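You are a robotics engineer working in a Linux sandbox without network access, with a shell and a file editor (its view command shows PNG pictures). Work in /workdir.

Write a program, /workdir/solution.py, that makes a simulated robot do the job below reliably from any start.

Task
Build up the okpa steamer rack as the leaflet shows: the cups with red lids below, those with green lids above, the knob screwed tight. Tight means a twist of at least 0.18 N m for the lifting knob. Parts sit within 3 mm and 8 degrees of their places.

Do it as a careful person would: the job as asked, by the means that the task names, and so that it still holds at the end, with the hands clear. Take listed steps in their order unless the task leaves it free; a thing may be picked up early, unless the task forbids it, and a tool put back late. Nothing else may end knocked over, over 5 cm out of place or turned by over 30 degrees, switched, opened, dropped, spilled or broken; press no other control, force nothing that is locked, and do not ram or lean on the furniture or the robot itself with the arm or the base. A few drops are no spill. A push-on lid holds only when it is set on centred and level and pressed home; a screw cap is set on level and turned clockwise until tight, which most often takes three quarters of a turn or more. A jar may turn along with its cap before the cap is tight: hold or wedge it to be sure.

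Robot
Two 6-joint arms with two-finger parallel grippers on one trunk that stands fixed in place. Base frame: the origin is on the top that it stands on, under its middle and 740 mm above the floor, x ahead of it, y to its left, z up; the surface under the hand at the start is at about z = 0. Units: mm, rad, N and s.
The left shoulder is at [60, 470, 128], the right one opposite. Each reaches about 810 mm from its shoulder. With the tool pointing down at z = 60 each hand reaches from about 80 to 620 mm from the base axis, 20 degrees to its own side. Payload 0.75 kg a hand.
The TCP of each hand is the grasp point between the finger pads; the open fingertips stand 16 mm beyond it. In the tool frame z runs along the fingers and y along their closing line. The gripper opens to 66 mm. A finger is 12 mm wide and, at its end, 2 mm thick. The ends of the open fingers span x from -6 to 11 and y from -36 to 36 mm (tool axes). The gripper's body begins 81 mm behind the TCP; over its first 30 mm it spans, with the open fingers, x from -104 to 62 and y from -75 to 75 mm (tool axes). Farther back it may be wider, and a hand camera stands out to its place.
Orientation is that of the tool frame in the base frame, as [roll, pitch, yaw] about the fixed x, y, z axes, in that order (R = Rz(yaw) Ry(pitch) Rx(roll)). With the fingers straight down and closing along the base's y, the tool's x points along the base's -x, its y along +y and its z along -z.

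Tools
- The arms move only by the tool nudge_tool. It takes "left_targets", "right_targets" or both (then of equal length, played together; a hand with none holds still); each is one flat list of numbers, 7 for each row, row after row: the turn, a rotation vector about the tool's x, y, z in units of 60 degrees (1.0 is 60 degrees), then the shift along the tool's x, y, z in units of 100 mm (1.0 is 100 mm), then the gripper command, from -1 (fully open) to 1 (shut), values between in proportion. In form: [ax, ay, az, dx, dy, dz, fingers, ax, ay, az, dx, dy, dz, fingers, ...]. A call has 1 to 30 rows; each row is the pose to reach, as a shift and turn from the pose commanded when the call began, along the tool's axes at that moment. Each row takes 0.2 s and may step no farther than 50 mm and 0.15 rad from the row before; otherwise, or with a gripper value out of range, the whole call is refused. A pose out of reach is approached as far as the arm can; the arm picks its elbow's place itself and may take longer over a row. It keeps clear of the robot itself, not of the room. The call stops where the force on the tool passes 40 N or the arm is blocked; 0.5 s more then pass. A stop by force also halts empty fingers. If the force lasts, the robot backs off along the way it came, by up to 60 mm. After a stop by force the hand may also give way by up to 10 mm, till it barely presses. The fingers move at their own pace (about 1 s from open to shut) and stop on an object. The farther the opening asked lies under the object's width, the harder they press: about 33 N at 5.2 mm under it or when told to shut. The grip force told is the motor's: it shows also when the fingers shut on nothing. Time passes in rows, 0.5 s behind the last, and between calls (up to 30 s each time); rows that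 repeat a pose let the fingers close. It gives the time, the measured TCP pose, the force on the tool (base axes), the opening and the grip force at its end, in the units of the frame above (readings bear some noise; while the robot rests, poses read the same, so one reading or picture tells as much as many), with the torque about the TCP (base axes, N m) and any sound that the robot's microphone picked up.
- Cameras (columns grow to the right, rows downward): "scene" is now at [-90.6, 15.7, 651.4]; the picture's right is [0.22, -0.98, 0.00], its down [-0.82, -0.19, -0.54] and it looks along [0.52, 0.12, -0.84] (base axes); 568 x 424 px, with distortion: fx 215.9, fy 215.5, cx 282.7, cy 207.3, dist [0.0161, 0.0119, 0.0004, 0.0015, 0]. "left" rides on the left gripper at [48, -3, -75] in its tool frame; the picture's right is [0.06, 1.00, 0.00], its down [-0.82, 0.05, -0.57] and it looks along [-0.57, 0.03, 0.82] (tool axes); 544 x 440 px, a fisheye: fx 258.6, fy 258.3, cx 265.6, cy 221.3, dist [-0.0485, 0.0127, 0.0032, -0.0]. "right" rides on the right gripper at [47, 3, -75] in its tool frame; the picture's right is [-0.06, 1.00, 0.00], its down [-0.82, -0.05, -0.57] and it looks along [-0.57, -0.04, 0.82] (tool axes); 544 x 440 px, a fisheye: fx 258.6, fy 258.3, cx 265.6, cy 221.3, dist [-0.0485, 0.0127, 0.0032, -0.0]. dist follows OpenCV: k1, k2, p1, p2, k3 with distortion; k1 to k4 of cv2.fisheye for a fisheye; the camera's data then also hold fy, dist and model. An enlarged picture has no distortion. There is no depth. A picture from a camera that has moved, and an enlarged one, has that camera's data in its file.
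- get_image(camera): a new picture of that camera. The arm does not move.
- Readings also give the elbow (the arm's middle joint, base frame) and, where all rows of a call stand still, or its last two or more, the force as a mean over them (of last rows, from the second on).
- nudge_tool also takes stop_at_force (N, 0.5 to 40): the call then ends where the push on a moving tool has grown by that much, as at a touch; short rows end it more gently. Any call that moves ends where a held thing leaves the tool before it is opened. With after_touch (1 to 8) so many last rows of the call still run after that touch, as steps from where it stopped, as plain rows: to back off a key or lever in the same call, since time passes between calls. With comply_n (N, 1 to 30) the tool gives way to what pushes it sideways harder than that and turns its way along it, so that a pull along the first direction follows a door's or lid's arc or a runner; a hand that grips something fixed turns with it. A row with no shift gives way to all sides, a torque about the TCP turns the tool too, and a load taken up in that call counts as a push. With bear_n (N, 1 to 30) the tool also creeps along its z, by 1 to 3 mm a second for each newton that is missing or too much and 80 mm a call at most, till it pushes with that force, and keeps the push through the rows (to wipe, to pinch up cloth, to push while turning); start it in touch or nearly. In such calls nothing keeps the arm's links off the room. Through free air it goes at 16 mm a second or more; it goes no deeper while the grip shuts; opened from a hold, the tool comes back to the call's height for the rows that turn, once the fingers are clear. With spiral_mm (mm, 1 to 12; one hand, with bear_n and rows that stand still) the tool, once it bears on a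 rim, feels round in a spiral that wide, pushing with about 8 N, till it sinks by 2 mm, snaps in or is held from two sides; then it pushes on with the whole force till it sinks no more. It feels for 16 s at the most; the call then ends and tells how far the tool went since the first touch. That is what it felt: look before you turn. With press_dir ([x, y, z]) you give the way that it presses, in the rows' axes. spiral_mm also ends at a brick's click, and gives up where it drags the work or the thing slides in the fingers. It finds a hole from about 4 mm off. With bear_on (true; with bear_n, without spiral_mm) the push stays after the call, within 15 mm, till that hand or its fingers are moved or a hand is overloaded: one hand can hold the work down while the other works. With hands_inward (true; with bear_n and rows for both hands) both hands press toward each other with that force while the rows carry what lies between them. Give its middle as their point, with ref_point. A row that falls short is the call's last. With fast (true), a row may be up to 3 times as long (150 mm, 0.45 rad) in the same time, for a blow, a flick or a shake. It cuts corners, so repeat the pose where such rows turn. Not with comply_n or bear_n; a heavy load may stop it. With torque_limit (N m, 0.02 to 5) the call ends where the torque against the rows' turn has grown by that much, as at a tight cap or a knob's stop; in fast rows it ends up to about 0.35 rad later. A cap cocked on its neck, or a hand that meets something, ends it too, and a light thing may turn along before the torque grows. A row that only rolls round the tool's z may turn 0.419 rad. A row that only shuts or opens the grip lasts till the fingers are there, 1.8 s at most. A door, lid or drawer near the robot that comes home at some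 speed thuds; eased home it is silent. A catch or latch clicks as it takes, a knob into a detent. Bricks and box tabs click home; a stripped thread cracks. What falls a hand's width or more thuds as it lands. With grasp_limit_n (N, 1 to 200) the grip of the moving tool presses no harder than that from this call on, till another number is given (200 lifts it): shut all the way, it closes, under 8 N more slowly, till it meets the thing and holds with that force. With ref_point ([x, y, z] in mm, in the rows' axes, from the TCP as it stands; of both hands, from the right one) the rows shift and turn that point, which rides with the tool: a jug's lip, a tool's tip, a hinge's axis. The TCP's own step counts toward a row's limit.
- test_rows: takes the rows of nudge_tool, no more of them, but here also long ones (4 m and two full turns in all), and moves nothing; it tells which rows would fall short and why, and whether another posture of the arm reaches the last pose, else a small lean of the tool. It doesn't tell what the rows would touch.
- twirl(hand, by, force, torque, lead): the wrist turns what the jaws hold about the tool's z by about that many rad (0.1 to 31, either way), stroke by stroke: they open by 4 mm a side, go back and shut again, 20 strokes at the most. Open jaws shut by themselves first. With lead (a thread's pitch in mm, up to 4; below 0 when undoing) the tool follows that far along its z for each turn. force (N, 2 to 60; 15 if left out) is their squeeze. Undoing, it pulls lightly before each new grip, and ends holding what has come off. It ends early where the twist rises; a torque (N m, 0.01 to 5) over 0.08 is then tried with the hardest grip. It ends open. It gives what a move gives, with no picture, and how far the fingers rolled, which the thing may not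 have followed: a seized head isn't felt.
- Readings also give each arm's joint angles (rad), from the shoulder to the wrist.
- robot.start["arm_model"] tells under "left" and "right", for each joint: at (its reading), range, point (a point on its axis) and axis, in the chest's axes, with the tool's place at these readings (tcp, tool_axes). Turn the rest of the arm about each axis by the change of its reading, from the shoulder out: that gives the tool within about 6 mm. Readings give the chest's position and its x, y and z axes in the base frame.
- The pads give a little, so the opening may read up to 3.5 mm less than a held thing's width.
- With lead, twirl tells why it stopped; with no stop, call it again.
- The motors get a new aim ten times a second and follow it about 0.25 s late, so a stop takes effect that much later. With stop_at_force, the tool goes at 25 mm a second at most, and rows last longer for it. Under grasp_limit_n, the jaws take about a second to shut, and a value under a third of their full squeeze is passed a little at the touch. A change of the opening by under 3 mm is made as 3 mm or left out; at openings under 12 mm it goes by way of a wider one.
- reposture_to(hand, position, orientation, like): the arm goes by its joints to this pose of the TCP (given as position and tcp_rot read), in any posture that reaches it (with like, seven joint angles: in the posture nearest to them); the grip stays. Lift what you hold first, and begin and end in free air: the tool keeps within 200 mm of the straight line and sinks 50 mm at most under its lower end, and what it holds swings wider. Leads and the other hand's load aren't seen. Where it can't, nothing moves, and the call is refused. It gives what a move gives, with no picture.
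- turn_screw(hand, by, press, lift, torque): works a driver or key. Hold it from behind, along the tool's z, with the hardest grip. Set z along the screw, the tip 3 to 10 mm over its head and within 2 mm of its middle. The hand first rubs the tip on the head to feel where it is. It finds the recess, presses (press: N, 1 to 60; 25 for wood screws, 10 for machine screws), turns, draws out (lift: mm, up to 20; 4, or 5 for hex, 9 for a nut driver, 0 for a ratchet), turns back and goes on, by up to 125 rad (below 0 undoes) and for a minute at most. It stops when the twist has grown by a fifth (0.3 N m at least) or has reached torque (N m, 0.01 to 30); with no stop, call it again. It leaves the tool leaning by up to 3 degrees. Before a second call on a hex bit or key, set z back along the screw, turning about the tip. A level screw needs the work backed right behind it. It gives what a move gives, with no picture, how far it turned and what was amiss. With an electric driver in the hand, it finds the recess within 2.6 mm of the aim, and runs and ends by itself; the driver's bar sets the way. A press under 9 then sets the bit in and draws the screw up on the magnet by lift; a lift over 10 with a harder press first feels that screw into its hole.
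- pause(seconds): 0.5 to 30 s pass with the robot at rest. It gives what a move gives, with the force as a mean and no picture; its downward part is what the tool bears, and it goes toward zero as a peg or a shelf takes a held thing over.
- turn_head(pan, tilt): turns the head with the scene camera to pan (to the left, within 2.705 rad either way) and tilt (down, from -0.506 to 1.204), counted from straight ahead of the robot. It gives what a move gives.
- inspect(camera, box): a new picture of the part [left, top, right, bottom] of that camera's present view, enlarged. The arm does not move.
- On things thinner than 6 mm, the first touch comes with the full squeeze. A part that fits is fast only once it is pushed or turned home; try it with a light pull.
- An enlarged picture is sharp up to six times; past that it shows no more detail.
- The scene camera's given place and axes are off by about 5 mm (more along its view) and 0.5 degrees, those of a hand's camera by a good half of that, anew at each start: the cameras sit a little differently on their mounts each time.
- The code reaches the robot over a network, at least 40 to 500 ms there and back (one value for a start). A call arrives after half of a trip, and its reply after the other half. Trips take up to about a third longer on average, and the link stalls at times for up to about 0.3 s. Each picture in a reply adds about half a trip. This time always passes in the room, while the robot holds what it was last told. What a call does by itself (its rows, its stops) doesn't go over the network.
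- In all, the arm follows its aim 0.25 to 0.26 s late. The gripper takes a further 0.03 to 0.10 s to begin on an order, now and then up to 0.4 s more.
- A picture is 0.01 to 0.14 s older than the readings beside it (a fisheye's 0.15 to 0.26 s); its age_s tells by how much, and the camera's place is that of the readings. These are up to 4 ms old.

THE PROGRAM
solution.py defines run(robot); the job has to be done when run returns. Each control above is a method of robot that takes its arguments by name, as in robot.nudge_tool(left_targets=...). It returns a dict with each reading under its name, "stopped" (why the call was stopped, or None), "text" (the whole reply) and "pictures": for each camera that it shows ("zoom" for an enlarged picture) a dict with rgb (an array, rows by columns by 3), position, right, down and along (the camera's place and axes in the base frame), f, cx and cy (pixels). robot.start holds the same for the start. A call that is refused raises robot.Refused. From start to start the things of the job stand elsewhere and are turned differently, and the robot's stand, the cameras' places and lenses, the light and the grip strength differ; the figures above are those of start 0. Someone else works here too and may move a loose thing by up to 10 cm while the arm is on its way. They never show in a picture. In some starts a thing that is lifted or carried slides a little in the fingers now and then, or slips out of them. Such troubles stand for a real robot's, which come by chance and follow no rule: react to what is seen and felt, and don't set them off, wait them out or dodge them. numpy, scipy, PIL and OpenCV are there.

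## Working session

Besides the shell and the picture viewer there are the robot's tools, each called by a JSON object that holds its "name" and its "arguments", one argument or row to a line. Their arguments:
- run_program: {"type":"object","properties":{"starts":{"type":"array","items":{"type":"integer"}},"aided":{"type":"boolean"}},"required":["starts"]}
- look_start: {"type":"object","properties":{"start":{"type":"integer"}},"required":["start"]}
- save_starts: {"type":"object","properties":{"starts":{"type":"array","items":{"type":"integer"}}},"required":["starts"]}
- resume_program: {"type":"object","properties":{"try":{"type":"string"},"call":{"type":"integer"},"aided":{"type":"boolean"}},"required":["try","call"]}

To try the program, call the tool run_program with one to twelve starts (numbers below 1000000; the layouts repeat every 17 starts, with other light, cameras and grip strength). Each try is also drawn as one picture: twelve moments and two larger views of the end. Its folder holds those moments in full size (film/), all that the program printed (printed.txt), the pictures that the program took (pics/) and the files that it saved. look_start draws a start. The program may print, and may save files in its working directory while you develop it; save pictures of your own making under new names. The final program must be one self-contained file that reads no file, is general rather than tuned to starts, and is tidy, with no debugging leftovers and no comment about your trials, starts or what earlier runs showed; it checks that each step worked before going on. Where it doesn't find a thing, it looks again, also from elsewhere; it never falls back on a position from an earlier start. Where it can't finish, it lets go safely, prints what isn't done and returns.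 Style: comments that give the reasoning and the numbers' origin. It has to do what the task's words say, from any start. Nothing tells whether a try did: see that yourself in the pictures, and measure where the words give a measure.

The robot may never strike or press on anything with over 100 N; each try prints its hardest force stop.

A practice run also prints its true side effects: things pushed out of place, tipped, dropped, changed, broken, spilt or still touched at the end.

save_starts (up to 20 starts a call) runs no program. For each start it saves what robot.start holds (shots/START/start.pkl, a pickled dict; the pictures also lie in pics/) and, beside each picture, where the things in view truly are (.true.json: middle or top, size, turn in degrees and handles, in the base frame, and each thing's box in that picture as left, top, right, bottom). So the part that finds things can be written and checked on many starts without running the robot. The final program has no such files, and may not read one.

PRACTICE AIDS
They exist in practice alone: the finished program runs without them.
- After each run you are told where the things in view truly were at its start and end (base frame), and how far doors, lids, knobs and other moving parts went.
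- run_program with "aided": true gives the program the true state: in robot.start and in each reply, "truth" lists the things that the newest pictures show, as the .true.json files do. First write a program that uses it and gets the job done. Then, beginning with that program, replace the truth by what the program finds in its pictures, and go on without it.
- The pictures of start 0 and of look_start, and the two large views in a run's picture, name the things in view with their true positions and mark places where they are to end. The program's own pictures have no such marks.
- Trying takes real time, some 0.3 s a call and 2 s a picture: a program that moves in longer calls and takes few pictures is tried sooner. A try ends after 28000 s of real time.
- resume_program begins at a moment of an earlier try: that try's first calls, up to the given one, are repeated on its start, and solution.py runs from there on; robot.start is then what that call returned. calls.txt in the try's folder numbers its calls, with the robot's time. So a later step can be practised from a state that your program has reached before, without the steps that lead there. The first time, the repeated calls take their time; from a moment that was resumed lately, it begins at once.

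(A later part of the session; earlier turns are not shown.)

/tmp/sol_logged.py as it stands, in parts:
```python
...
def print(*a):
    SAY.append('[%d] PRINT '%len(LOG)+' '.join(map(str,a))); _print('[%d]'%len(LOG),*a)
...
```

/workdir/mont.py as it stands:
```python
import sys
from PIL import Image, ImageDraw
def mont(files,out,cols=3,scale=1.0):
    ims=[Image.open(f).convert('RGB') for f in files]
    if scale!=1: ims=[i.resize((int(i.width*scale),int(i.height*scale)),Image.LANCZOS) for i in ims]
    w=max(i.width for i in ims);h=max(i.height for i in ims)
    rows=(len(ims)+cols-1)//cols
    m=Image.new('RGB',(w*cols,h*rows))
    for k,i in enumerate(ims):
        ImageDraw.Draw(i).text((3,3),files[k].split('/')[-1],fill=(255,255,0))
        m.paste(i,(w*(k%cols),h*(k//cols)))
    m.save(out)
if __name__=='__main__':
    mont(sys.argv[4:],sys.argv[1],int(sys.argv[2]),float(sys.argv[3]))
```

View /tmp/m.png

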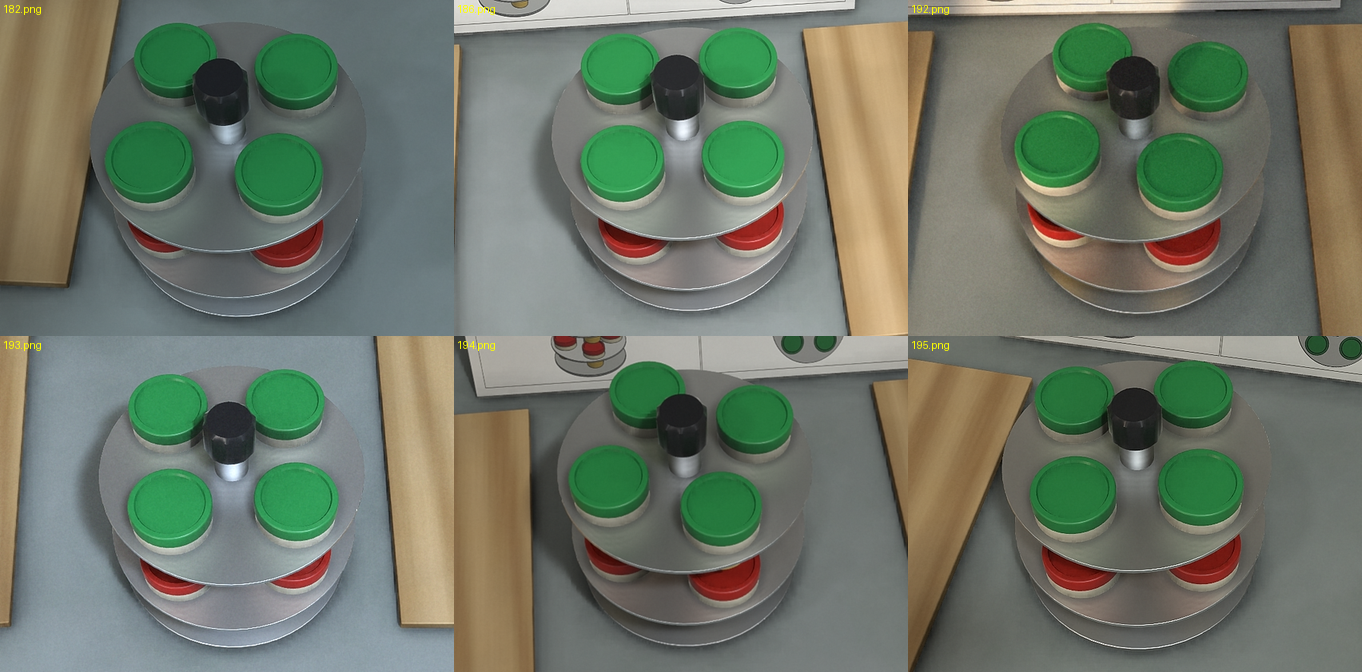

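{"name": "run_program", "arguments": {
  "starts": [196,197,198,199,200,201,202,203,204,205,206,207]
}}

```text
start 196: the program ran to its end; ended at 1046 s after 581 calls; force stops 0; side effects: none; picture: runs/048_start196/film.png
truly, at the start (base frame, mm): steamer stand middle [269.0, 68.0, 80.0], turned 27.0 degrees; steamer tier middle [504.0, 415.0, 24.0], turned 2.0 degrees; red okpa cup middle [273.0, 478.0, 35.0], turned 149.0 degrees; red okpa cup middle [230.0, -259.0, 35.0], turned 129.0 degrees; red okpa cup middle [170.0, 246.0, 26.0], turned 46.0 degrees; red okpa cup middle [348.0, -65.0, 25.0], turned 179.0 degrees; steamer tier middle [419.0, -391.0, 24.0], turned 95.0 degrees; green okpa cup middle [229.0, -347.0, 35.0], turned 89.0 degrees; green okpa cup middle [81.0, 299.0, 26.0], turned -96.0 degrees; green okpa cup middle [233.0, -135.0, 35.0], turned 164.0 degrees; green okpa cup middle [329.0, 248.0, 35.0], turned -149.0 degrees; spacer sleeve middle [466.0, -19.0, 20.0], turned 60.0 degrees; lifting knob middle [498.0, -116.0, 23.0], turned 149.0 degrees; right cup board middle [353.0, -245.0, 5.0], turned -91.0 degrees; steamer leaflet middle [641.0, 76.0, 133.0], turned -91.0 degrees; left cup board middle [363.0, 352.0, 5.0], turned -89.0 degrees
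truly, at the end (base frame, mm): steamer stand middle [269.0, 68.0, 80.0], turned 27.0 degrees; steamer tier middle [269.0, 68.0, 130.0], turned -63.0 degrees; red okpa cup middle [324.0, 49.0, 44.0], turned 109.0 degrees; red okpa cup middle [251.0, 12.0, 44.0], turned 174.0 degrees; red okpa cup middle [213.0, 87.0, 44.0], turned 117.0 degrees; steamer tier middle [269.0, 68.0, 60.0], turned -154.0 degrees; green okpa cup middle [326.0, 50.0, 114.0], turned 77.0 degrees; green okpa cup middle [213.0, 88.0, 114.0], turned -75.0 degrees; green okpa cup middle [252.0, 12.0, 114.0], turned 163.0 degrees; green okpa cup middle [288.0, 125.0, 114.0], turned -159.0 degrees; lifting knob middle [269.0, 68.0, 159.0], turned 161.0 degrees; left cup board middle [363.0, 352.0, 5.0], turned -89.0 degrees; yellow t-shirt middle [300.0, 644.0, 35.0], its own corners (two of the hem, then the upper outer ends) [[295.0, 563.0, 2.0], [277.0, 639.0, 1.0], [398.0, 660.0, 1.0], [227.0, 583.0, 3.0]], the middle of its top edge [353.0, 736.0, 2.0], 17% lying open; right cup board middle [353.0, -245.0, 5.0], turned -91.0 degrees
The rack is built and its knob is tight.

start 197: the program ran to its end; ended at 967 s after 687 calls; force stops 0; side effects: none; picture: runs/048_start197/film.png
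truly, at the start (base frame, mm): steamer stand middle [274.0, -39.0, 80.0], turned 4.0 degrees; steamer tier middle [444.0, 298.0, 24.0], turned -180.0 degrees; red okpa cup middle [276.0, 244.0, 35.0], turned -113.0 degrees; red okpa cup middle [240.0, -367.0, 35.0], turned -142.0 degrees; red okpa cup middle [33.0, 331.0, 26.0], turned 79.0 degrees; red okpa cup middle [356.0, -228.0, 35.0], turned 2.0 degrees; steamer tier middle [445.0, -404.0, 24.0], turned -12.0 degrees; green okpa cup middle [252.0, -459.0, 35.0], turned -115.0 degrees; green okpa cup middle [75.0, 167.0, 26.0], turned 152.0 degrees; green okpa cup middle [211.0, -223.0, 35.0], turned -95.0 degrees; green okpa cup middle [365.0, 134.0, 35.0], turned -30.0 degrees; spacer sleeve middle [489.0, 77.0, 20.0], turned 175.0 degrees; lifting knob middle [489.0, 4.0, 14.0], turned -97.0 degrees; yellow t-shirt middle [300.0, 544.0, 35.0], its own corners (two of the hem, then the upper outer ends) [[295.0, 463.0, 2.0], [277.0, 539.0, 1.0], [398.0, 560.0, 1.0], [227.0, 483.0, 3.0]], the middle of its top edge [353.0, 636.0, 2.0], 17% lying open; right cup board middle [347.0, -340.0, 5.0], turned -90.0 degrees; left cup board middle [365.0, 256.0, 5.0], turned -89.0 degrees
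truly, at the end (base frame, mm): steamer stand middle [276.0, -37.0, 80.0], turned 4.0 degrees; steamer tier middle [276.0, -37.0, 60.0], turned 94.0 degrees; red okpa cup middle [321.0, -76.0, 44.0], turned -124.0 degrees; red okpa cup middle [237.0, -82.0, 44.0], turned -20.0 degrees; red okpa cup middle [232.0, 0.0, 44.0], turned 35.0 degrees; steamer tier middle [276.0, -37.0, 130.0], turned 94.0 degrees; green okpa cup middle [320.0, -76.0, 114.0], turned -15.0 degrees; green okpa cup middle [313.0, 7.0, 114.0], turned -135.0 degrees; green okpa cup middle [237.0, -82.0, 114.0], turned -93.0 degrees; green okpa cup middle [231.0, 1.0, 114.0], turned -48.0 degrees; lifting knob middle [276.0, -37.0, 159.0], turned -160.0 degrees; yellow t-shirt middle [300.0, 544.0, 35.0], its own corners (two of the hem, then the upper outer ends) [[295.0, 463.0, 2.0], [277.0, 539.0, 1.0], [398.0, 560.0, 1.0], [227.0, 483.0, 3.0]], the middle of its top edge [353.0, 636.0, 2.0], 17% lying open; right cup board middle [347.0, -340.0, 5.0], turned -90.0 degrees; left cup board middle [365.0, 256.0, 5.0], turned -89.0 degrees
The rack is built and its knob is tight.

start 198: the program ran to its end; ended at 891 s after 653 calls; force stops 0; side effects: none; picture: runs/048_start198/film.png
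truly, at the start (base frame, mm): steamer stand middle [290.0, 144.0, 80.0], turned -64.0 degrees; steamer tier middle [418.0, 490.0, 24.0], turned -90.0 degrees; red okpa cup middle [260.0, 553.0, 35.0], turned -15.0 degrees; red okpa cup middle [238.0, -165.0, 35.0], turned 130.0 degrees; red okpa cup middle [207.0, 445.0, 35.0], turned 96.0 degrees; red okpa cup middle [336.0, -55.0, 35.0], turned -119.0 degrees; steamer tier middle [425.0, -267.0, 24.0], turned 103.0 degrees; green okpa cup middle [107.0, -245.0, 26.0], turned 24.0 degrees; green okpa cup middle [135.0, 338.0, 26.0], turned 176.0 degrees; green okpa cup middle [112.0, -34.0, 26.0], turned -1.0 degrees; green okpa cup middle [412.0, 333.0, 35.0], turned 83.0 degrees; spacer sleeve middle [484.0, 73.0, 20.0], turned 156.0 degrees; lifting knob middle [506.0, -28.0, 23.0], turned -68.0 degrees; right cup board middle [360.0, -150.0, 5.0], turned -90.0 degrees; steamer leaflet middle [649.0, 124.0, 133.0], turned -90.0 degrees; left cup board middle [360.0, 450.0, 5.0], turned -90.0 degrees
truly, at the end (base frame, mm): steamer stand middle [292.0, 144.0, 80.0], turned -64.0 degrees; steamer tier middle [292.0, 145.0, 60.0], turned -154.0 degrees; red okpa cup middle [236.0, 164.0, 44.0], turned -88.0 degrees; red okpa cup middle [348.0, 126.0, 44.0], turned 92.0 degrees; red okpa cup middle [272.0, 89.0, 44.0], turned -82.0 degrees; steamer tier middle [292.0, 144.0, 130.0], turned -154.0 degrees; green okpa cup middle [348.0, 125.0, 114.0], turned -31.0 degrees; green okpa cup middle [272.0, 88.0, 114.0], turned 179.0 degrees; green okpa cup middle [237.0, 164.0, 114.0], turned 29.0 degrees; green okpa cup middle [312.0, 199.0, 114.0], turned 54.0 degrees; lifting knob middle [292.0, 144.0, 159.0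], turned -43.0 degrees; left cup board middle [360.0, 450.0, 5.0], turned -90.0 degrees; yellow t-shirt middle [300.0, 744.0, 35.0], its own corners (two of the hem, then the upper outer ends) [[295.0, 663.0, 2.0], [277.0, 739.0, 1.0], [398.0, 761.0, 1.0], [227.0, 683.0, 3.0]], the middle of its top edge [352.0, 836.0, 2.0], 17% lying open; right cup board middle [360.0, -150.0, 5.0], turned -90.0 degrees
Looking again: the tier is no longer where it was.
Looking again: the left arm stopped short: stopped in row 6 (left hand): the held thing left the tool; the commanded pose is now the measured one.
Looking again: the left arm stopped short: stopped in row 8 (left hand): the held thing left the tool; the commanded pose is now the measured one.
The rack is built and its knob is tight.

start 199: the program ran to its end; ended at 840 s after 601 calls; force stops 0; side effects: none; picture: runs/048_start199/film.png
truly, at the start (base frame, mm): steamer stand middle [271.0, 97.0, 80.0], turned 176.0 degrees; steamer tier middle [396.0, 396.0, 24.0], turned 93.0 degrees; red okpa cup middle [204.0, 465.0, 35.0], turned 103.0 degrees; red okpa cup middle [20.0, -296.0, 26.0], turned 34.0 degrees; red okpa cup middle [66.0, 237.0, 26.0], turned 124.0 degrees; red okpa cup middle [444.0, -90.0, 25.0], turned -176.0 degrees; steamer tier middle [485.0, -333.0, 24.0], turned 95.0 degrees; green okpa cup middle [261.0, -362.0, 35.0], turned 149.0 degrees; green okpa cup middle [238.0, 379.0, 35.0], turned 130.0 degrees; green okpa cup middle [258.0, -261.0, 35.0], turned -175.0 degrees; green okpa cup middle [482.0, -22.0, 26.0], turned -22.0 degrees; spacer sleeve middle [325.0, 266.0, 29.0], turned 6.0 degrees; lifting knob middle [499.0, 116.0, 14.0], turned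 27.0 degrees; right cup board middle [355.0, -281.0, 5.0], turned -91.0 degrees; steamer leaflet middle [647.0, 47.0, 133.0], turned -89.0 degrees; left cup board middle [360.0, 365.0, 5.0], turned -90.0 degrees
truly, at the end (base frame, mm): steamer stand middle [273.0, 95.0, 80.0], turned 175.0 degrees; steamer tier middle [273.0, 95.0, 60.0], turned 83.0 degrees; red okpa cup middle [228.0, 60.0, 44.0], turned -108.0 degrees; red okpa cup middle [238.0, 142.0, 44.0], turned 141.0 degrees; red okpa cup middle [310.0, 49.0, 44.0], turned -165.0 degrees; steamer tier middle [273.0, 95.0, 130.0], turned 177.0 degrees; green okpa cup middle [312.0, 51.0, 114.0], turned 142.0 degrees; green okpa cup middle [234.0, 140.0, 114.0], turned 95.0 degrees; green okpa cup middle [317.0, 134.0, 114.0], turned -114.0 degrees; green okpa cup middle [230.0, 56.0, 114.0], turned 8.0 degrees; lifting knob middle [273.0, 95.0, 159.0], turned -27.0 degrees; left cup board middle [360.0, 365.0, 5.0], turned -90.0 degrees; yellow t-shirt middle [300.0, 644.0, 35.0], its own corners (two of the hem, then the upper outer ends) [[295.0, 563.0, 2.0], [277.0, 639.0, 1.0], [398.0, 661.0, 1.0], [227.0, 583.0, 3.0]], the middle of its top edge [352.0, 736.0, 2.0], 17% lying open; right cup board middle [355.0, -281.0, 5.0], turned -91.0 degrees
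The rack is built and its knob is tight.

start 200: the program ran to its end; ended at 1036 s after 643 calls; force stops 0; side effects: none; picture: runs/048_start200/film.png
truly, at the start (base frame, mm): steamer stand middle [328.0, 171.0, 80.0], turned 166.0 degrees; steamer tier middle [418.0, 490.0, 24.0], turned -90.0 degrees; red okpa cup middle [152.0, 603.0, 25.0], turned 16.0 degrees; red okpa cup middle [238.0, -165.0, 35.0], turned 130.0 degrees; red okpa cup middle [275.0, 341.0, 35.0], turned -50.0 degrees; red okpa cup middle [334.0, 45.0, 25.0], turned -165.0 degrees; steamer tier middle [443.0, -248.0, 24.0], turned -59.0 degrees; green okpa cup middle [151.0, -266.0, 26.0], turned -146.0 degrees; green okpa cup middle [144.0, 312.0, 26.0], turned -174.0 degrees; green okpa cup middle [154.0, -16.0, 25.0], turned -117.0 degrees; green okpa cup middle [380.0, 328.0, 35.0], turned 93.0 degrees; spacer sleeve middle [490.0, 205.0, 20.0], turned -113.0 degrees; lifting knob middle [464.0, -53.0, 23.0], turned -39.0 degrees; right cup board middle [360.0, -150.0, 5.0], turned -90.0 degrees; steamer leaflet middle [640.0, 245.0, 133.0], turned -89.0 degrees; left cup board middle [360.0, 450.0, 5.0], turned -90.0 degrees
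truly, at the end (base frame, mm): steamer stand middle [330.0, 170.0, 80.0], turned 166.0 degrees; steamer tier middle [330.0, 170.0, 60.0], turned -105.0 degrees; red okpa cup middle [360.0, 119.0, 44.0], turned -113.0 degrees; red okpa cup middle [279.0, 140.0, 44.0], turned -159.0 degrees; red okpa cup middle [300.0, 220.0, 44.0], turned -71.0 degrees; steamer tier middle [330.0, 170.0, 130.0], turned 75.0 degrees; green okpa cup middle [359.0, 120.0, 114.0], turned 84.0 degrees; green okpa cup middle [279.0, 141.0, 114.0], turned -165.0 degrees; green okpa cup middle [381.0, 200.0, 114.0], turned -63.0 degrees; green okpa cup middle [299.0, 221.0, 114.0], turned 79.0 degrees; lifting knob middle [330.0, 170.0, 159.0], turned -51.0 degrees; left cup board middle [360.0, 450.0, 5.0], turned -90.0 degrees; yellow t-shirt middle [300.0, 744.0, 35.0], its own corners (two of the hem, then the upper outer ends) [[295.0, 663.0, 2.0], [277.0, 739.0, 1.0], [398.0, 761.0, 1.0], [227.0, 683.0, 3.0]], the middle of its top edge [352.0, 836.0, 2.0], 17% lying open; steamer leaflet middle [640.0, 245.0, 133.0], turned -89.0 degrees; right cup board middle [360.0, -150.0, 5.0], turned -90.0 degrees
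The rack is built and its knob is tight.

start 201: the program ran to its end; ended at 965 s after 653 calls; force stops 0; side effects: none; picture: runs/048_start201/film.png
truly, at the start (base frame, mm): steamer stand middle [278.0, -52.0, 80.0], turned 86.0 degrees; steamer tier middle [479.0, 303.0, 24.0], turned -93.0 degrees; red okpa cup middle [51.0, 294.0, 26.0], turned -108.0 degrees; red okpa cup middle [273.0, -316.0, 35.0], turned -119.0 degrees; red okpa cup middle [130.0, 148.0, 26.0], turned 23.0 degrees; red okpa cup middle [469.0, -228.0, 35.0], turned -173.0 degrees; steamer tier middle [494.0, -395.0, 24.0], turned 88.0 degrees; green okpa cup middle [233.0, -442.0, 35.0], turned 88.0 degrees; green okpa cup middle [274.0, 382.0, 35.0], turned -11.0 degrees; green okpa cup middle [126.0, -212.0, 26.0], turned -110.0 degrees; green okpa cup middle [366.0, 112.0, 35.0], turned 40.0 degrees; spacer sleeve middle [460.0, 75.0, 13.0], turned -2.0 degrees; lifting knob middle [466.0, -57.0, 14.0], turned 9.0 degrees; yellow t-shirt middle [300.0, 544.0, 35.0], its own corners (two of the hem, then the upper outer ends) [[295.0, 463.0, 2.0], [277.0, 539.0, 1.0], [398.0, 560.0, 1.0], [227.0, 483.0, 3.0]], the middle of its top edge [353.0, 636.0, 2.0], 17% lying open; right cup board middle [358.0, -343.0, 5.0], turned -92.0 degrees; left cup board middle [360.0, 250.0, 5.0], turned -90.0 degrees
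truly, at the end (base frame, mm): steamer stand middle [278.0, -51.0, 80.0], turned 86.0 degrees; steamer tier middle [279.0, -50.0, 60.0], turned 175.0 degrees; red okpa cup middle [323.0, -13.0, 44.0], turned -12.0 degrees; red okpa cup middle [233.0, -89.0, 44.0], turned -50.0 degrees; red okpa cup middle [240.0, -5.0, 44.0], turned 37.0 degrees; red okpa cup middle [316.0, -96.0, 44.0], turned -152.0 degrees; steamer tier middle [279.0, -51.0, 130.0], turned 176.0 degrees; green okpa cup middle [318.0, -95.0, 114.0], turned 137.0 degrees; green okpa cup middle [324.0, -12.0, 114.0], turned 23.0 degrees; green okpa cup middle [235.0, -89.0, 114.0], turned -114.0 degrees; green okpa cup middle [240.0, -6.0, 114.0], turned 32.0 degrees; lifting knob middle [278.0, -51.0, 159.0], turned -2.0 degrees; yellow t-shirt middle [300.0, 544.0, 35.0], its own corners (two of the hem, then the upper outer ends) [[295.0, 463.0, 2.0], [277.0, 539.0, 1.0], [398.0, 560.0, 1.0], [227.0, 483.0, 3.0]], the middle of its top edge [353.0, 636.0, 2.0], 17% lying open; right cup board middle [358.0, -343.0, 5.0], turned -92.0 degrees; left cup board middle [360.0, 250.0, 5.0], turned -90.0 degrees
Looking again: the right arm stopped short: stopped in row 6 (right hand): the held thing left the tool; the commanded pose is now the measured one.
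Looking again: the right arm stopped short: stopped in row 5 (right hand): the held thing left the tool; the commanded pose is now the measured one.
Looking again: the knob, the rack or the grip gave way before the twist was reached.
The rack is built and its knob is tight.

start 202: the program ran to its end; ended at 806 s after 589 calls; force stops 0; side effects: none; picture: runs/048_start202/film.png
truly, at the start (base frame, mm): steamer stand middle [307.0, 40.0, 80.0], turned 86.0 degrees; steamer tier middle [448.0, 381.0, 24.0], turned 175.0 degrees; red okpa cup middle [101.0, 221.0, 26.0], turned 45.0 degrees; red okpa cup middle [238.0, -245.0, 35.0], turned 128.0 degrees; red okpa cup middle [268.0, 343.0, 35.0], turned -140.0 degrees; red okpa cup middle [475.0, 61.0, 26.0], turned -18.0 degrees; steamer tier middle [485.0, -301.0, 24.0], turned -65.0 degrees; green okpa cup middle [264.0, -350.0, 35.0], turned 124.0 degrees; green okpa cup middle [158.0, 351.0, 26.0], turned -103.0 degrees; green okpa cup middle [242.0, -157.0, 35.0], turned 168.0 degrees; green okpa cup middle [404.0, 163.0, 25.0], turned 180.0 degrees; spacer sleeve middle [472.0, 138.0, 20.0], turned 141.0 degrees; lifting knob middle [488.0, -38.0, 14.0], turned -126.0 degrees; steamer leaflet middle [640.0, 50.0, 133.0], turned -90.0 degrees; right cup board middle [361.0, -235.0, 5.0], turned -92.0 degrees; left cup board middle [360.0, 350.0, 5.0], turned -90.0 degrees
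truly, at the end (base frame, mm): steamer stand middle [309.0, 41.0, 80.0], turned 86.0 degrees; steamer tier middle [309.0, 41.0, 130.0], turned 86.0 degrees; red okpa cup middle [270.0, 87.0, 44.0], turned 73.0 degrees; red okpa cup middle [347.0, -5.0, 44.0], turned 102.0 degrees; red okpa cup middle [264.0, 4.0, 44.0], turned -162.0 degrees; steamer tier middle [309.0, 41.0, 60.0], turned -4.0 degrees; green okpa cup middle [347.0, -4.0, 114.0], turned 80.0 degrees; green okpa cup middle [271.0, 86.0, 114.0], turned -119.0 degrees; green okpa cup middle [265.0, 2.0, 114.0], turned -156.0 degrees; green okpa cup middle [353.0, 80.0, 114.0], turned -161.0 degrees; lifting knob middle [309.0, 41.0, 159.0], turned -133.0 degrees; left cup board middle [360.0, 350.0, 5.0], turned -90.0 degrees; yellow t-shirt middle [300.0, 644.0, 35.0], its own corners (two of the hem, then the upper outer ends) [[295.0, 563.0, 2.0], [277.0, 639.0, 1.0], [398.0, 660.0, 1.0], [227.0, 583.0, 3.0]], the middle of its top edge [353.0, 736.0, 2.0], 17% lying open; right cup board middle [361.0, -235.0, 5.0], turned -92.0 degrees
The rack is built and its knob is tight.

start 203: the program ran to its end; ended at 875 s after 622 calls; force stops 0; side effects: none; picture: runs/048_start203/film.png
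truly, at the start (base frame, mm): steamer stand middle [325.0, 7.0, 80.0], turned -91.0 degrees; steamer tier middle [424.0, 384.0, 24.0], turned -89.0 degrees; red okpa cup middle [53.0, 252.0, 26.0], turned -119.0 degrees; red okpa cup middle [241.0, -267.0, 35.0], turned 131.0 degrees; red okpa cup middle [139.0, 303.0, 26.0], turned -3.0 degrees; red okpa cup middle [478.0, 33.0, 26.0], turned 95.0 degrees; steamer tier middle [445.0, -346.0, 24.0], turned 161.0 degrees; green okpa cup middle [206.0, -361.0, 35.0], turned -124.0 degrees; green okpa cup middle [236.0, 214.0, 35.0], turned 153.0 degrees; green okpa cup middle [114.0, -113.0, 26.0], turned -82.0 degrees; green okpa cup middle [398.0, 183.0, 30.0], turned -105.0 degrees; spacer sleeve middle [370.0, 258.0, 29.0], turned 133.0 degrees; lifting knob middle [494.0, -44.0, 14.0], turned -124.0 degrees; yellow t-shirt middle [300.0, 644.0, 35.0], its own corners (two of the hem, then the upper outer ends) [[295.0, 563.0, 2.0], [277.0, 639.0, 1.0], [398.0, 661.0, 1.0], [227.0, 583.0, 3.0]], the middle of its top edge [352.0, 736.0, 2.0], 17% lying open; right cup board middle [363.0, -251.0, 5.0], turned -89.0 degrees; left cup board middle [366.0, 344.0, 5.0], turned -89.0 degrees
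truly, at the end (base frame, mm): steamer stand middle [326.0, 6.0, 80.0], turned -91.0 degrees; steamer tier middle [326.0, 6.0, 130.0], turned 179.0 degrees; red okpa cup middle [284.0, 48.0, 44.0], turned -118.0 degrees; red okpa cup middle [284.0, -35.0, 44.0], turned 169.0 degrees; red okpa cup middle [368.0, -34.0, 44.0], turned -46.0 degrees; steamer tier middle [326.0, 6.0, 60.0], turned -180.0 degrees; green okpa cup middle [366.0, -36.0, 114.0], turned -166.0 degrees; green okpa cup middle [285.0, 49.0, 114.0], turned 152.0 degrees; green okpa cup middle [284.0, -34.0, 114.0], turned -97.0 degrees; green okpa cup middle [367.0, 47.0, 114.0], turned -104.0 degrees; lifting knob middle [326.0, 6.0, 159.0], turned -37.0 degrees; yellow t-shirt middle [300.0, 644.0, 35.0], its own corners (two of the hem, then the upper outer ends) [[295.0, 563.0, 2.0], [277.0, 639.0, 1.0], [398.0, 661.0, 1.0], [227.0, 583.0, 3.0]], the middle of its top edge [352.0, 736.0, 2.0], 17% lying open; left cup board middle [366.0, 344.0, 5.0], turned -89.0 degrees; right cup board middle [363.0, -251.0, 5.0], turned -89.0 degrees
Looking again: the red cup is no longer where it was.
The rack is built and its knob is tight.

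start 204: the program ran to its end; ended at 708 s after 581 calls; force stops 0; side effects: none; picture: runs/048_start204/film.png
truly, at the start (base frame, mm): steamer stand middle [339.0, 150.0, 80.0], turned 90.0 degrees; steamer tier middle [407.0, 474.0, 24.0], turned 85.0 degrees; red okpa cup middle [113.0, 291.0, 26.0], turned -158.0 degrees; red okpa cup middle [261.0, -224.0, 35.0], turned 100.0 degrees; red okpa cup middle [233.0, 519.0, 35.0], turned -72.0 degrees; red okpa cup middle [328.0, -68.0, 35.0], turned 79.0 degrees; steamer tier middle [425.0, -278.0, 24.0], turned -102.0 degrees; green okpa cup middle [238.0, -303.0, 35.0], turned 90.0 degrees; green okpa cup middle [204.0, 430.0, 35.0], turned 5.0 degrees; green okpa cup middle [111.0, -66.0, 26.0], turned 134.0 degrees; green okpa cup middle [472.0, 312.0, 35.0], turned 75.0 degrees; spacer sleeve middle [473.0, 154.0, 20.0], turned 31.0 degrees; lifting knob middle [484.0, 76.0, 14.0], turned 10.0 degrees; right cup board middle [360.0, -200.0, 5.0], turned -90.0 degrees; steamer leaflet middle [640.0, 100.0, 133.0], turned -90.0 degrees; left cup board middle [360.0, 400.0, 5.0], turned -90.0 degrees
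truly, at the end (base frame, mm): steamer stand middle [340.0, 150.0, 80.0], turned 89.0 degrees; steamer tier middle [340.0, 150.0, 60.0], turned 0.0 degrees; red okpa cup middle [297.0, 108.0, 44.0], turned 169.0 degrees; red okpa cup middle [381.0, 109.0, 44.0], turned 20.0 degrees; red okpa cup middle [299.0, 192.0, 44.0], turned -125.0 degrees; steamer tier middle [340.0, 150.0, 130.0], turned -1.0 degrees; green okpa cup middle [381.0, 108.0, 114.0], turned 58.0 degrees; green okpa cup middle [299.0, 193.0, 114.0], turned -29.0 degrees; green okpa cup middle [297.0, 110.0, 114.0], turned 153.0 degrees; green okpa cup middle [383.0, 192.0, 114.0], turned 56.0 degrees; lifting knob middle [340.0, 150.0, 159.0], turned -20.0 degrees; left cup board middle [360.0, 400.0, 5.0], turned -90.0 degrees; yellow t-shirt middle [300.0, 694.0, 35.0], its own corners (two of the hem, then the upper outer ends) [[295.0, 613.0, 2.0], [277.0, 689.0, 1.0], [398.0, 711.0, 1.0], [227.0, 633.0, 3.0]], the middle of its top edge [352.0, 786.0, 2.0], 17% lying open; right cup board middle [360.0, -200.0, 5.0], turned -90.0 degrees
Looking again: the red cup is no longer where it was.
The rack is built and its knob is tight.

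start 205: the program ran to its end; ended at 892 s after 601 calls; force stops 0; side effects: none; picture: runs/048_start205/film.png
truly, at the start (base frame, mm): steamer stand middle [336.0, 68.0, 80.0], turned -82.0 degrees; steamer tier middle [414.0, 421.0, 24.0], turned 89.0 degrees; red okpa cup middle [86.0, 333.0, 26.0], turned -81.0 degrees; red okpa cup middle [248.0, -199.0, 35.0], turned 171.0 degrees; red okpa cup middle [115.0, 219.0, 26.0], turned 32.0 degrees; red okpa cup middle [488.0, -35.0, 26.0], turned -78.0 degrees; steamer tier middle [414.0, -372.0, 24.0], turned -175.0 degrees; green okpa cup middle [251.0, -337.0, 35.0], turned 130.0 degrees; green okpa cup middle [271.0, 356.0, 35.0], turned -178.0 degrees; green okpa cup middle [234.0, -110.0, 35.0], turned 27.0 degrees; green okpa cup middle [397.0, 226.0, 35.0], turned 85.0 degrees; spacer sleeve middle [475.0, 269.0, 29.0], turned -175.0 degrees; lifting knob middle [387.0, -162.0, 23.0], turned -96.0 degrees; yellow t-shirt middle [300.0, 644.0, 35.0], its own corners (two of the hem, then the upper outer ends) [[295.0, 563.0, 2.0], [277.0, 639.0, 1.0], [398.0, 661.0, 1.0], [227.0, 583.0, 3.0]], the middle of its top edge [352.0, 736.0, 2.0], 17% lying open; right cup board middle [354.0, -251.0, 5.0], turned -90.0 degrees; left cup board middle [360.0, 350.0, 5.0], turned -90.0 degrees
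truly, at the end (base frame, mm): steamer stand middle [338.0, 68.0, 80.0], turned -82.0 degrees; steamer tier middle [338.0, 68.0, 60.0], turned 8.0 degrees; red okpa cup middle [373.0, 115.0, 44.0], turned 0.0 degrees; red okpa cup middle [384.0, 33.0, 44.0], turned 140.0 degrees; red okpa cup middle [291.0, 104.0, 44.0], turned 53.0 degrees; red okpa cup middle [301.0, 21.0, 44.0], turned -56.0 degrees; steamer tier middle [338.0, 67.0, 130.0], turned -83.0 degrees; green okpa cup middle [384.0, 31.0, 114.0], turned 123.0 degrees; green okpa cup middle [373.0, 114.0, 114.0], turned 156.0 degrees; green okpa cup middle [301.0, 22.0, 114.0], turned -18.0 degrees; green okpa cup middle [291.0, 105.0, 114.0], turned 44.0 degrees; lifting knob middle [338.0, 68.0, 159.0], turned -134.0 degrees; yellow t-shirt middle [300.0, 644.0, 35.0], its own corners (two of the hem, then the upper outer ends) [[295.0, 563.0, 2.0], [277.0, 639.0, 1.0], [398.0, 661.0, 1.0], [227.0, 583.0, 3.0]], the middle of its top edge [352.0, 736.0, 2.0], 17% lying open; left cup board middle [360.0, 350.0, 5.0], turned -90.0 degrees; right cup board middle [354.0, -251.0, 5.0], turned -90.0 degrees
Looking again: the red cup is no longer where it was.
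The rack is built and its knob is tight.

start 206: the program ran to its end; ended at 772 s after 581 calls; force stops 0; side effects: none; picture: runs/048_start206/film.png
truly, at the start (base frame, mm): steamer stand middle [293.0, 74.0, 80.0], turned 3.0 degrees; steamer tier middle [466.0, 395.0, 24.0], turned -84.0 degrees; red okpa cup middle [250.0, 460.0, 35.0], turned 62.0 degrees; red okpa cup middle [228.0, -261.0, 35.0], turned 130.0 degrees; red okpa cup middle [162.0, 233.0, 26.0], turned 119.0 degrees; red okpa cup middle [481.0, 48.0, 26.0], turned -66.0 degrees; steamer tier middle [432.0, -327.0, 24.0], turned 26.0 degrees; green okpa cup middle [227.0, -349.0, 35.0], turned 90.0 degrees; green okpa cup middle [118.0, 328.0, 26.0], turned -85.0 degrees; green okpa cup middle [205.0, -130.0, 35.0], turned 128.0 degrees; green okpa cup middle [501.0, -56.0, 26.0], turned -90.0 degrees; spacer sleeve middle [468.0, 153.0, 20.0], turned 5.0 degrees; lifting knob middle [423.0, -86.0, 14.0], turned -46.0 degrees; right cup board middle [350.0, -247.0, 5.0], turned -90.0 degrees; steamer leaflet middle [640.0, 50.0, 133.0], turned -90.0 degrees; left cup board middle [351.0, 342.0, 5.0], turned -88.0 degrees
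truly, at the end (base frame, mm): steamer stand middle [291.0, 77.0, 80.0], turned 1.0 degrees; steamer tier middle [291.0, 77.0, 60.0], turned -178.0 degrees; red okpa cup middle [333.0, 38.0, 44.0], turned 0.0 degrees; red okpa cup middle [250.0, 35.0, 44.0], turned 178.0 degrees; red okpa cup middle [248.0, 119.0, 44.0], turned 124.0 degrees; steamer tier middle [292.0, 77.0, 130.0], turned 91.0 degrees; green okpa cup middle [331.0, 119.0, 114.0], turned 77.0 degrees; green okpa cup middle [249.0, 118.0, 114.0], turned -85.0 degrees; green okpa cup middle [334.0, 36.0, 114.0], turned 75.0 degrees; green okpa cup middle [252.0, 34.0, 114.0], turned -63.0 degrees; lifting knob middle [291.0, 77.0, 159.0], turned -74.0 degrees; yellow t-shirt middle [300.0, 644.0, 35.0], its own corners (two of the hem, then the upper outer ends) [[295.0, 563.0, 2.0], [277.0, 639.0, 1.0], [398.0, 661.0, 1.0], [227.0, 583.0, 3.0]], the middle of its top edge [352.0, 736.0, 2.0], 17% lying open; left cup board middle [351.0, 342.0, 5.0], turned -88.0 degrees; right cup board middle [350.0, -247.0, 5.0], turned -90.0 degrees
The rack is built and its knob is tight.

start 207: the program ran to its end; ended at 1090 s after 710 calls; force stops 0; side effects: none; picture: runs/048_start207/film.png
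truly, at the start (base frame, mm): steamer stand middle [311.0, 136.0, 80.0], turned 25.0 degrees; steamer tier middle [418.0, 490.0, 24.0], turned -90.0 degrees; red okpa cup middle [211.0, 587.0, 35.0], turned 1.0 degrees; red okpa cup middle [259.0, -102.0, 35.0], turned -155.0 degrees; red okpa cup middle [101.0, 317.0, 26.0], turned -3.0 degrees; red okpa cup middle [489.0, 88.0, 26.0], turned 173.0 degrees; steamer tier middle [443.0, -281.0, 24.0], turned 174.0 degrees; green okpa cup middle [132.0, -242.0, 26.0], turned 129.0 degrees; green okpa cup middle [213.0, 450.0, 35.0], turned 58.0 degrees; green okpa cup middle [103.0, -23.0, 26.0], turned 113.0 degrees; green okpa cup middle [373.0, 270.0, 25.0], turned -179.0 degrees; spacer sleeve middle [426.0, 279.0, 13.0], turned 0.0 degrees; lifting knob middle [393.0, -60.0, 23.0], turned 149.0 degrees; right cup board middle [360.0, -150.0, 5.0], turned -90.0 degrees; steamer leaflet middle [639.0, 170.0, 133.0], turned -89.0 degrees; left cup board middle [360.0, 450.0, 5.0], turned -90.0 degrees
truly, at the end (base frame, mm): steamer stand middle [311.0, 137.0, 80.0], turned 25.0 degrees; steamer tier middle [310.0, 137.0, 60.0], turned -154.0 degrees; red okpa cup middle [256.0, 156.0, 44.0], turned -108.0 degrees; red okpa cup middle [366.0, 118.0, 44.0], turned 145.0 degrees; red okpa cup middle [292.0, 82.0, 44.0], turned -167.0 degrees; steamer tier middle [311.0, 137.0, 130.0], turned -65.0 degrees; green okpa cup middle [366.0, 117.0, 114.0], turned 52.0 degrees; green okpa cup middle [331.0, 192.0, 114.0], turned 12.0 degrees; green okpa cup middle [291.0, 82.0, 114.0], turned 143.0 degrees; green okpa cup middle [256.0, 159.0, 114.0], turned 140.0 degrees; lifting knob middle [311.0, 137.0, 159.0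], turned -163.0 degrees; left cup board middle [360.0, 450.0, 5.0], turned -90.0 degrees; yellow t-shirt middle [300.0, 744.0, 35.0], its own corners (two of the hem, then the upper outer ends) [[295.0, 663.0, 2.0], [277.0, 739.0, 1.0], [398.0, 760.0, 1.0], [227.0, 683.0, 3.0]], the middle of its top edge [353.0, 836.0, 2.0], 17% lying open; right cup board middle [360.0, -150.0, 5.0], turned -90.0 degrees
Looking again: no sleeve is to be seen.
Looking again: the knob is another way up than it seemed.
The rack is built and its knob is tight.
```

```bash
cd /workdir; ls runs/048_start201 | head; grep -n "torque_limit" runs/048_start201/calls.txt | cut -c1-400 | tail -20; tail -70 runs/048_start201/calls.txt | cut -c1-250
```

```text
calls.txt
film
film.png
pics
printed.txt
solution.py
584 824.7 s nudge_tool
585 830.5 s nudge_tool
586 831.6 s nudge_tool
587 834.8 s nudge_tool
588 836.3 s nudge_tool
589 841.7 s nudge_tool
590 842.8 s nudge_tool
591 846.0 s nudge_tool
592 847.5 s nudge_tool
593 852.9 s nudge_tool
594 854.0 s nudge_tool
595 857.2 s nudge_tool
596 859.1 s nudge_tool
597 864.7 s nudge_tool
598 865.9 s nudge_tool
599 869.0 s nudge_tool
600 870.6 s nudge_tool
601 875.9 s nudge_tool
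602 877.1 s nudge_tool
603 880.4 s nudge_tool
604 881.9 s nudge_tool
605 887.2 s nudge_tool
606 888.4 s nudge_tool
607 891.5 s nudge_tool
608 893.0 s nudge_tool
609 895.7 s nudge_tool
610 896.0 s get_image
611 896.3 s inspect
612 898.5 s reposture_to
613 900.0 s nudge_tool
614 909.1 s nudge_tool
615 910.2 s nudge_tool
616 911.2 s nudge_tool
617 913.0 s pause
618 914.9 s nudge_tool
619 918.9 s nudge_tool
620 920.6 s pause
621 920.9 s inspect
622 921.3 s inspect
623 921.6 s inspect
624 922.0 s inspect
625 922.4 s inspect
626 922.8 s inspect
627 923.2 s inspect
628 923.5 s inspect
629 924.4 s inspect
630 925.6 s inspect
631 927.0 s reposture_to
632 930.9 s nudge_tool
633 931.1 s get_image
634 931.5 s inspect
635 935.0 s nudge_tool
636 935.3 s get_image
637 935.6 s inspect
638 938.7 s nudge_tool
639 939.9 s nudge_tool
640 941.8 s nudge_tool
641 943.4 s nudge_tool
642 944.5 s nudge_tool
643 944.7 s get_image
644 945.1 s inspect
645 947.3 s reposture_to
646 948.7 s nudge_tool
647 954.4 s nudge_tool
648 955.4 s reposture_to
649 956.8 s nudge_tool
650 958.6 s nudge_tool
651 960.5 s nudge_tool
652 964.5 s nudge_tool
653 964.7 s inspect
```

```bash
cd /workdir; rm -rf /tmp/ends; mkdir /tmp/ends; for d in runs/048_start*; do cp $(ls $d/pics/*_zoom.png|sort -V|tail -1) /tmp/ends/${d##*start}.png; done; python3 mont.py /tmp/m.png 4 0.8 /tmp/ends/*.png; cat /tmp/reds.py
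```

```text
import glob,os,re,shutil
import numpy as np, cv2
os.makedirs('/tmp/reds',exist_ok=True)
for f in glob.glob('/tmp/reds/*'): os.remove(f)
for d in sorted(glob.glob('runs/044_start*')):
    fs=sorted(glob.glob(d+'/pics/*_zoom.png'),key=lambda s:int(os.path.basename(s).split('_')[0]))
    import json
    last=json.load(open(fs[-1][:-4]+'.json'))
    best=None
    for f in fs:
        j=json.load(open(f[:-4]+'.json'))
        a=np.array(j.get('along')); b=np.array(last.get('along'))
        if a@b<np.cos(np.radians(4)) or np.linalg.norm(np.array(j['position'])-last['position'])>30: continue
        im=cv2.imread(f).astype(int)
        red=((im[...,2]>1.9*im[...,1])&(im[...,2]>80)).astype(np.uint8)
        n,l,st,_=cv2.connectedComponentsWithStats(red)
        big=(st[1:,4]>3500).sum()
        if big>=4 or (best is None): best=f
    print(d,best,len(fs))
    shutil.copy(best,'/tmp/reds/'+d.split('start')[1]+'.png')
```

View /tmp/m.png

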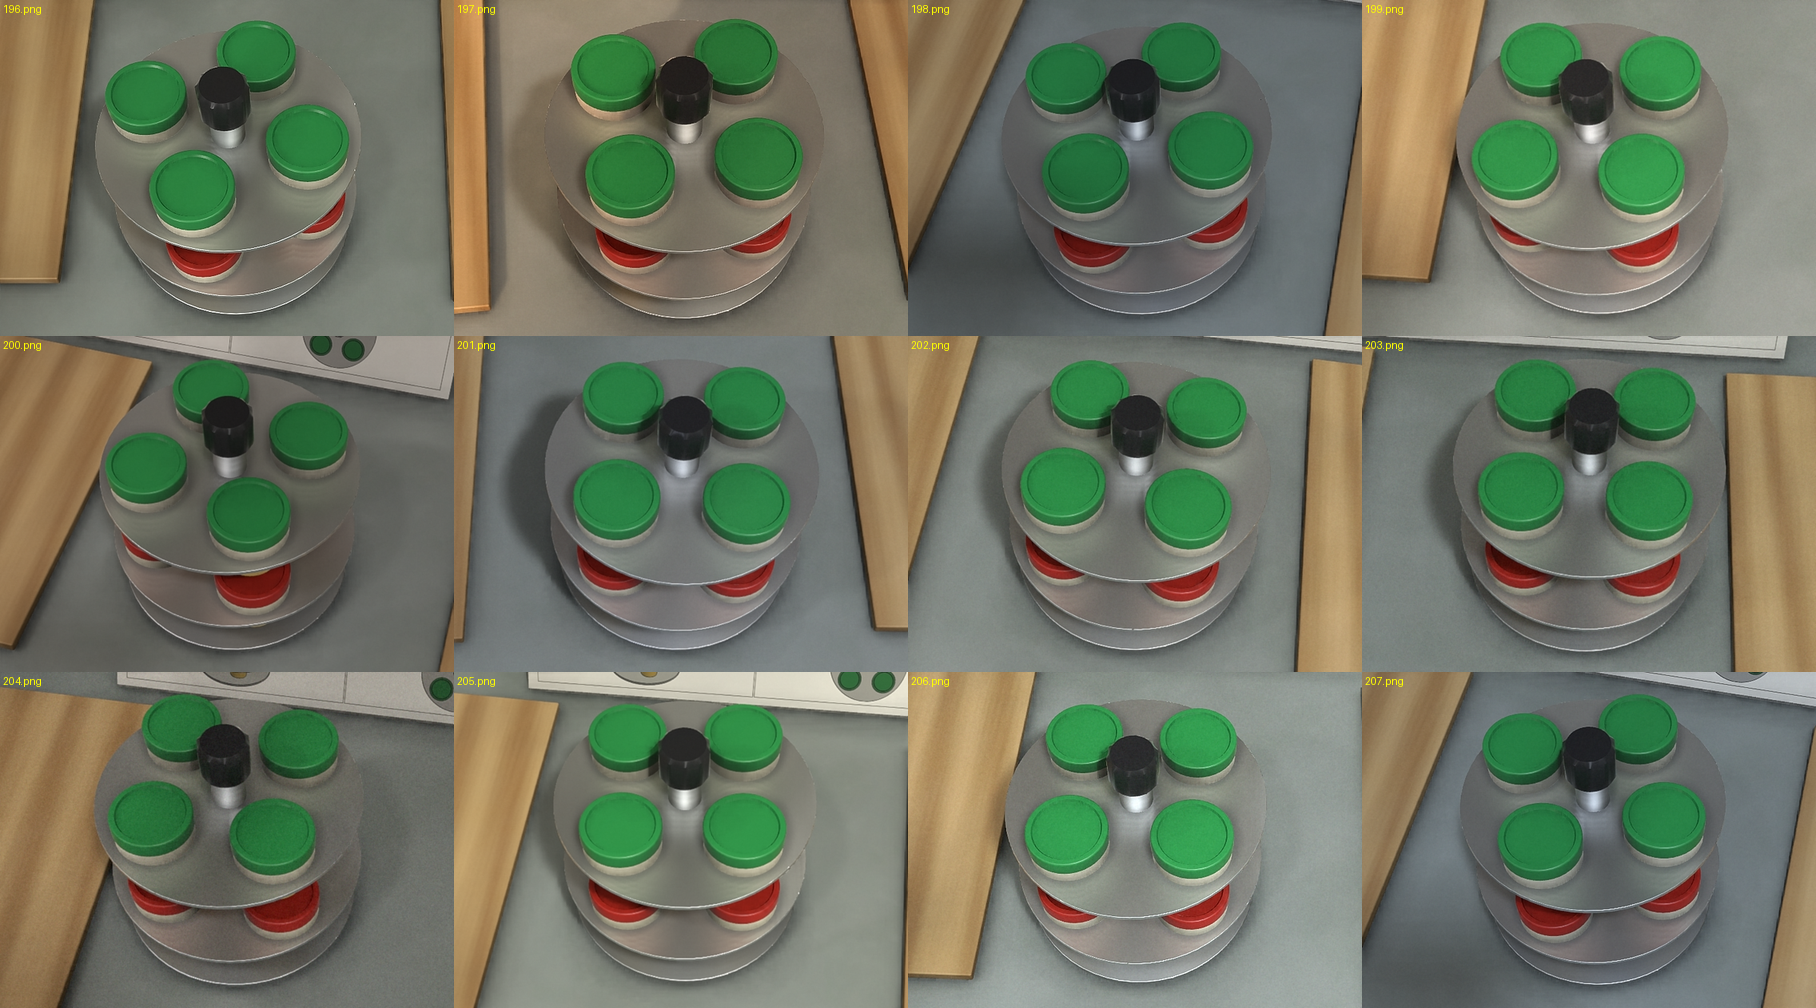

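```bash
cd /workdir; sed -i 's/044_start/048_start/' /tmp/reds.py; python3 /tmp/reds.py >/dev/null; python3 mont.py /tmp/m2.png 4 0.8 /tmp/reds/*.png
cat > solution.py <<'EOF'
import numpy as np
def run(robot):
    s=robot.start
    hand='left' if s['left_grip_width']<45 else 'right'
    print(hand,s[hand+'_grip_width'],s[hand+'_grip_force'],s[hand+'_ft_torque'],s[hand+'_joint angles'])
    def show(tag,r):
        p=robot.get_image(camera='scene')
        print(tag,'q6 %.3f'%r[hand+'_joint angles'][-1],'w',r[hand+'_grip_width'],r[hand+'_grip_force'],'T',r[hand+'_ft_torque'],r.get('sound'),r['stopped'],[(x['name'][-5:],x['centre'],x['yaw']) for x in p.get('truth') or [] if 'knob' in x['name'] or 'stand' in x['name']])
    show('start',s)
    for i in range(16):
        r=robot.nudge_tool(**{hand+'_targets':[0,0,.025/1.0472,0,0,0,1, 0,0,.05/1.0472,0,0,0,1]})
        show(i,r)
EOF
```

```text
(no output)
```

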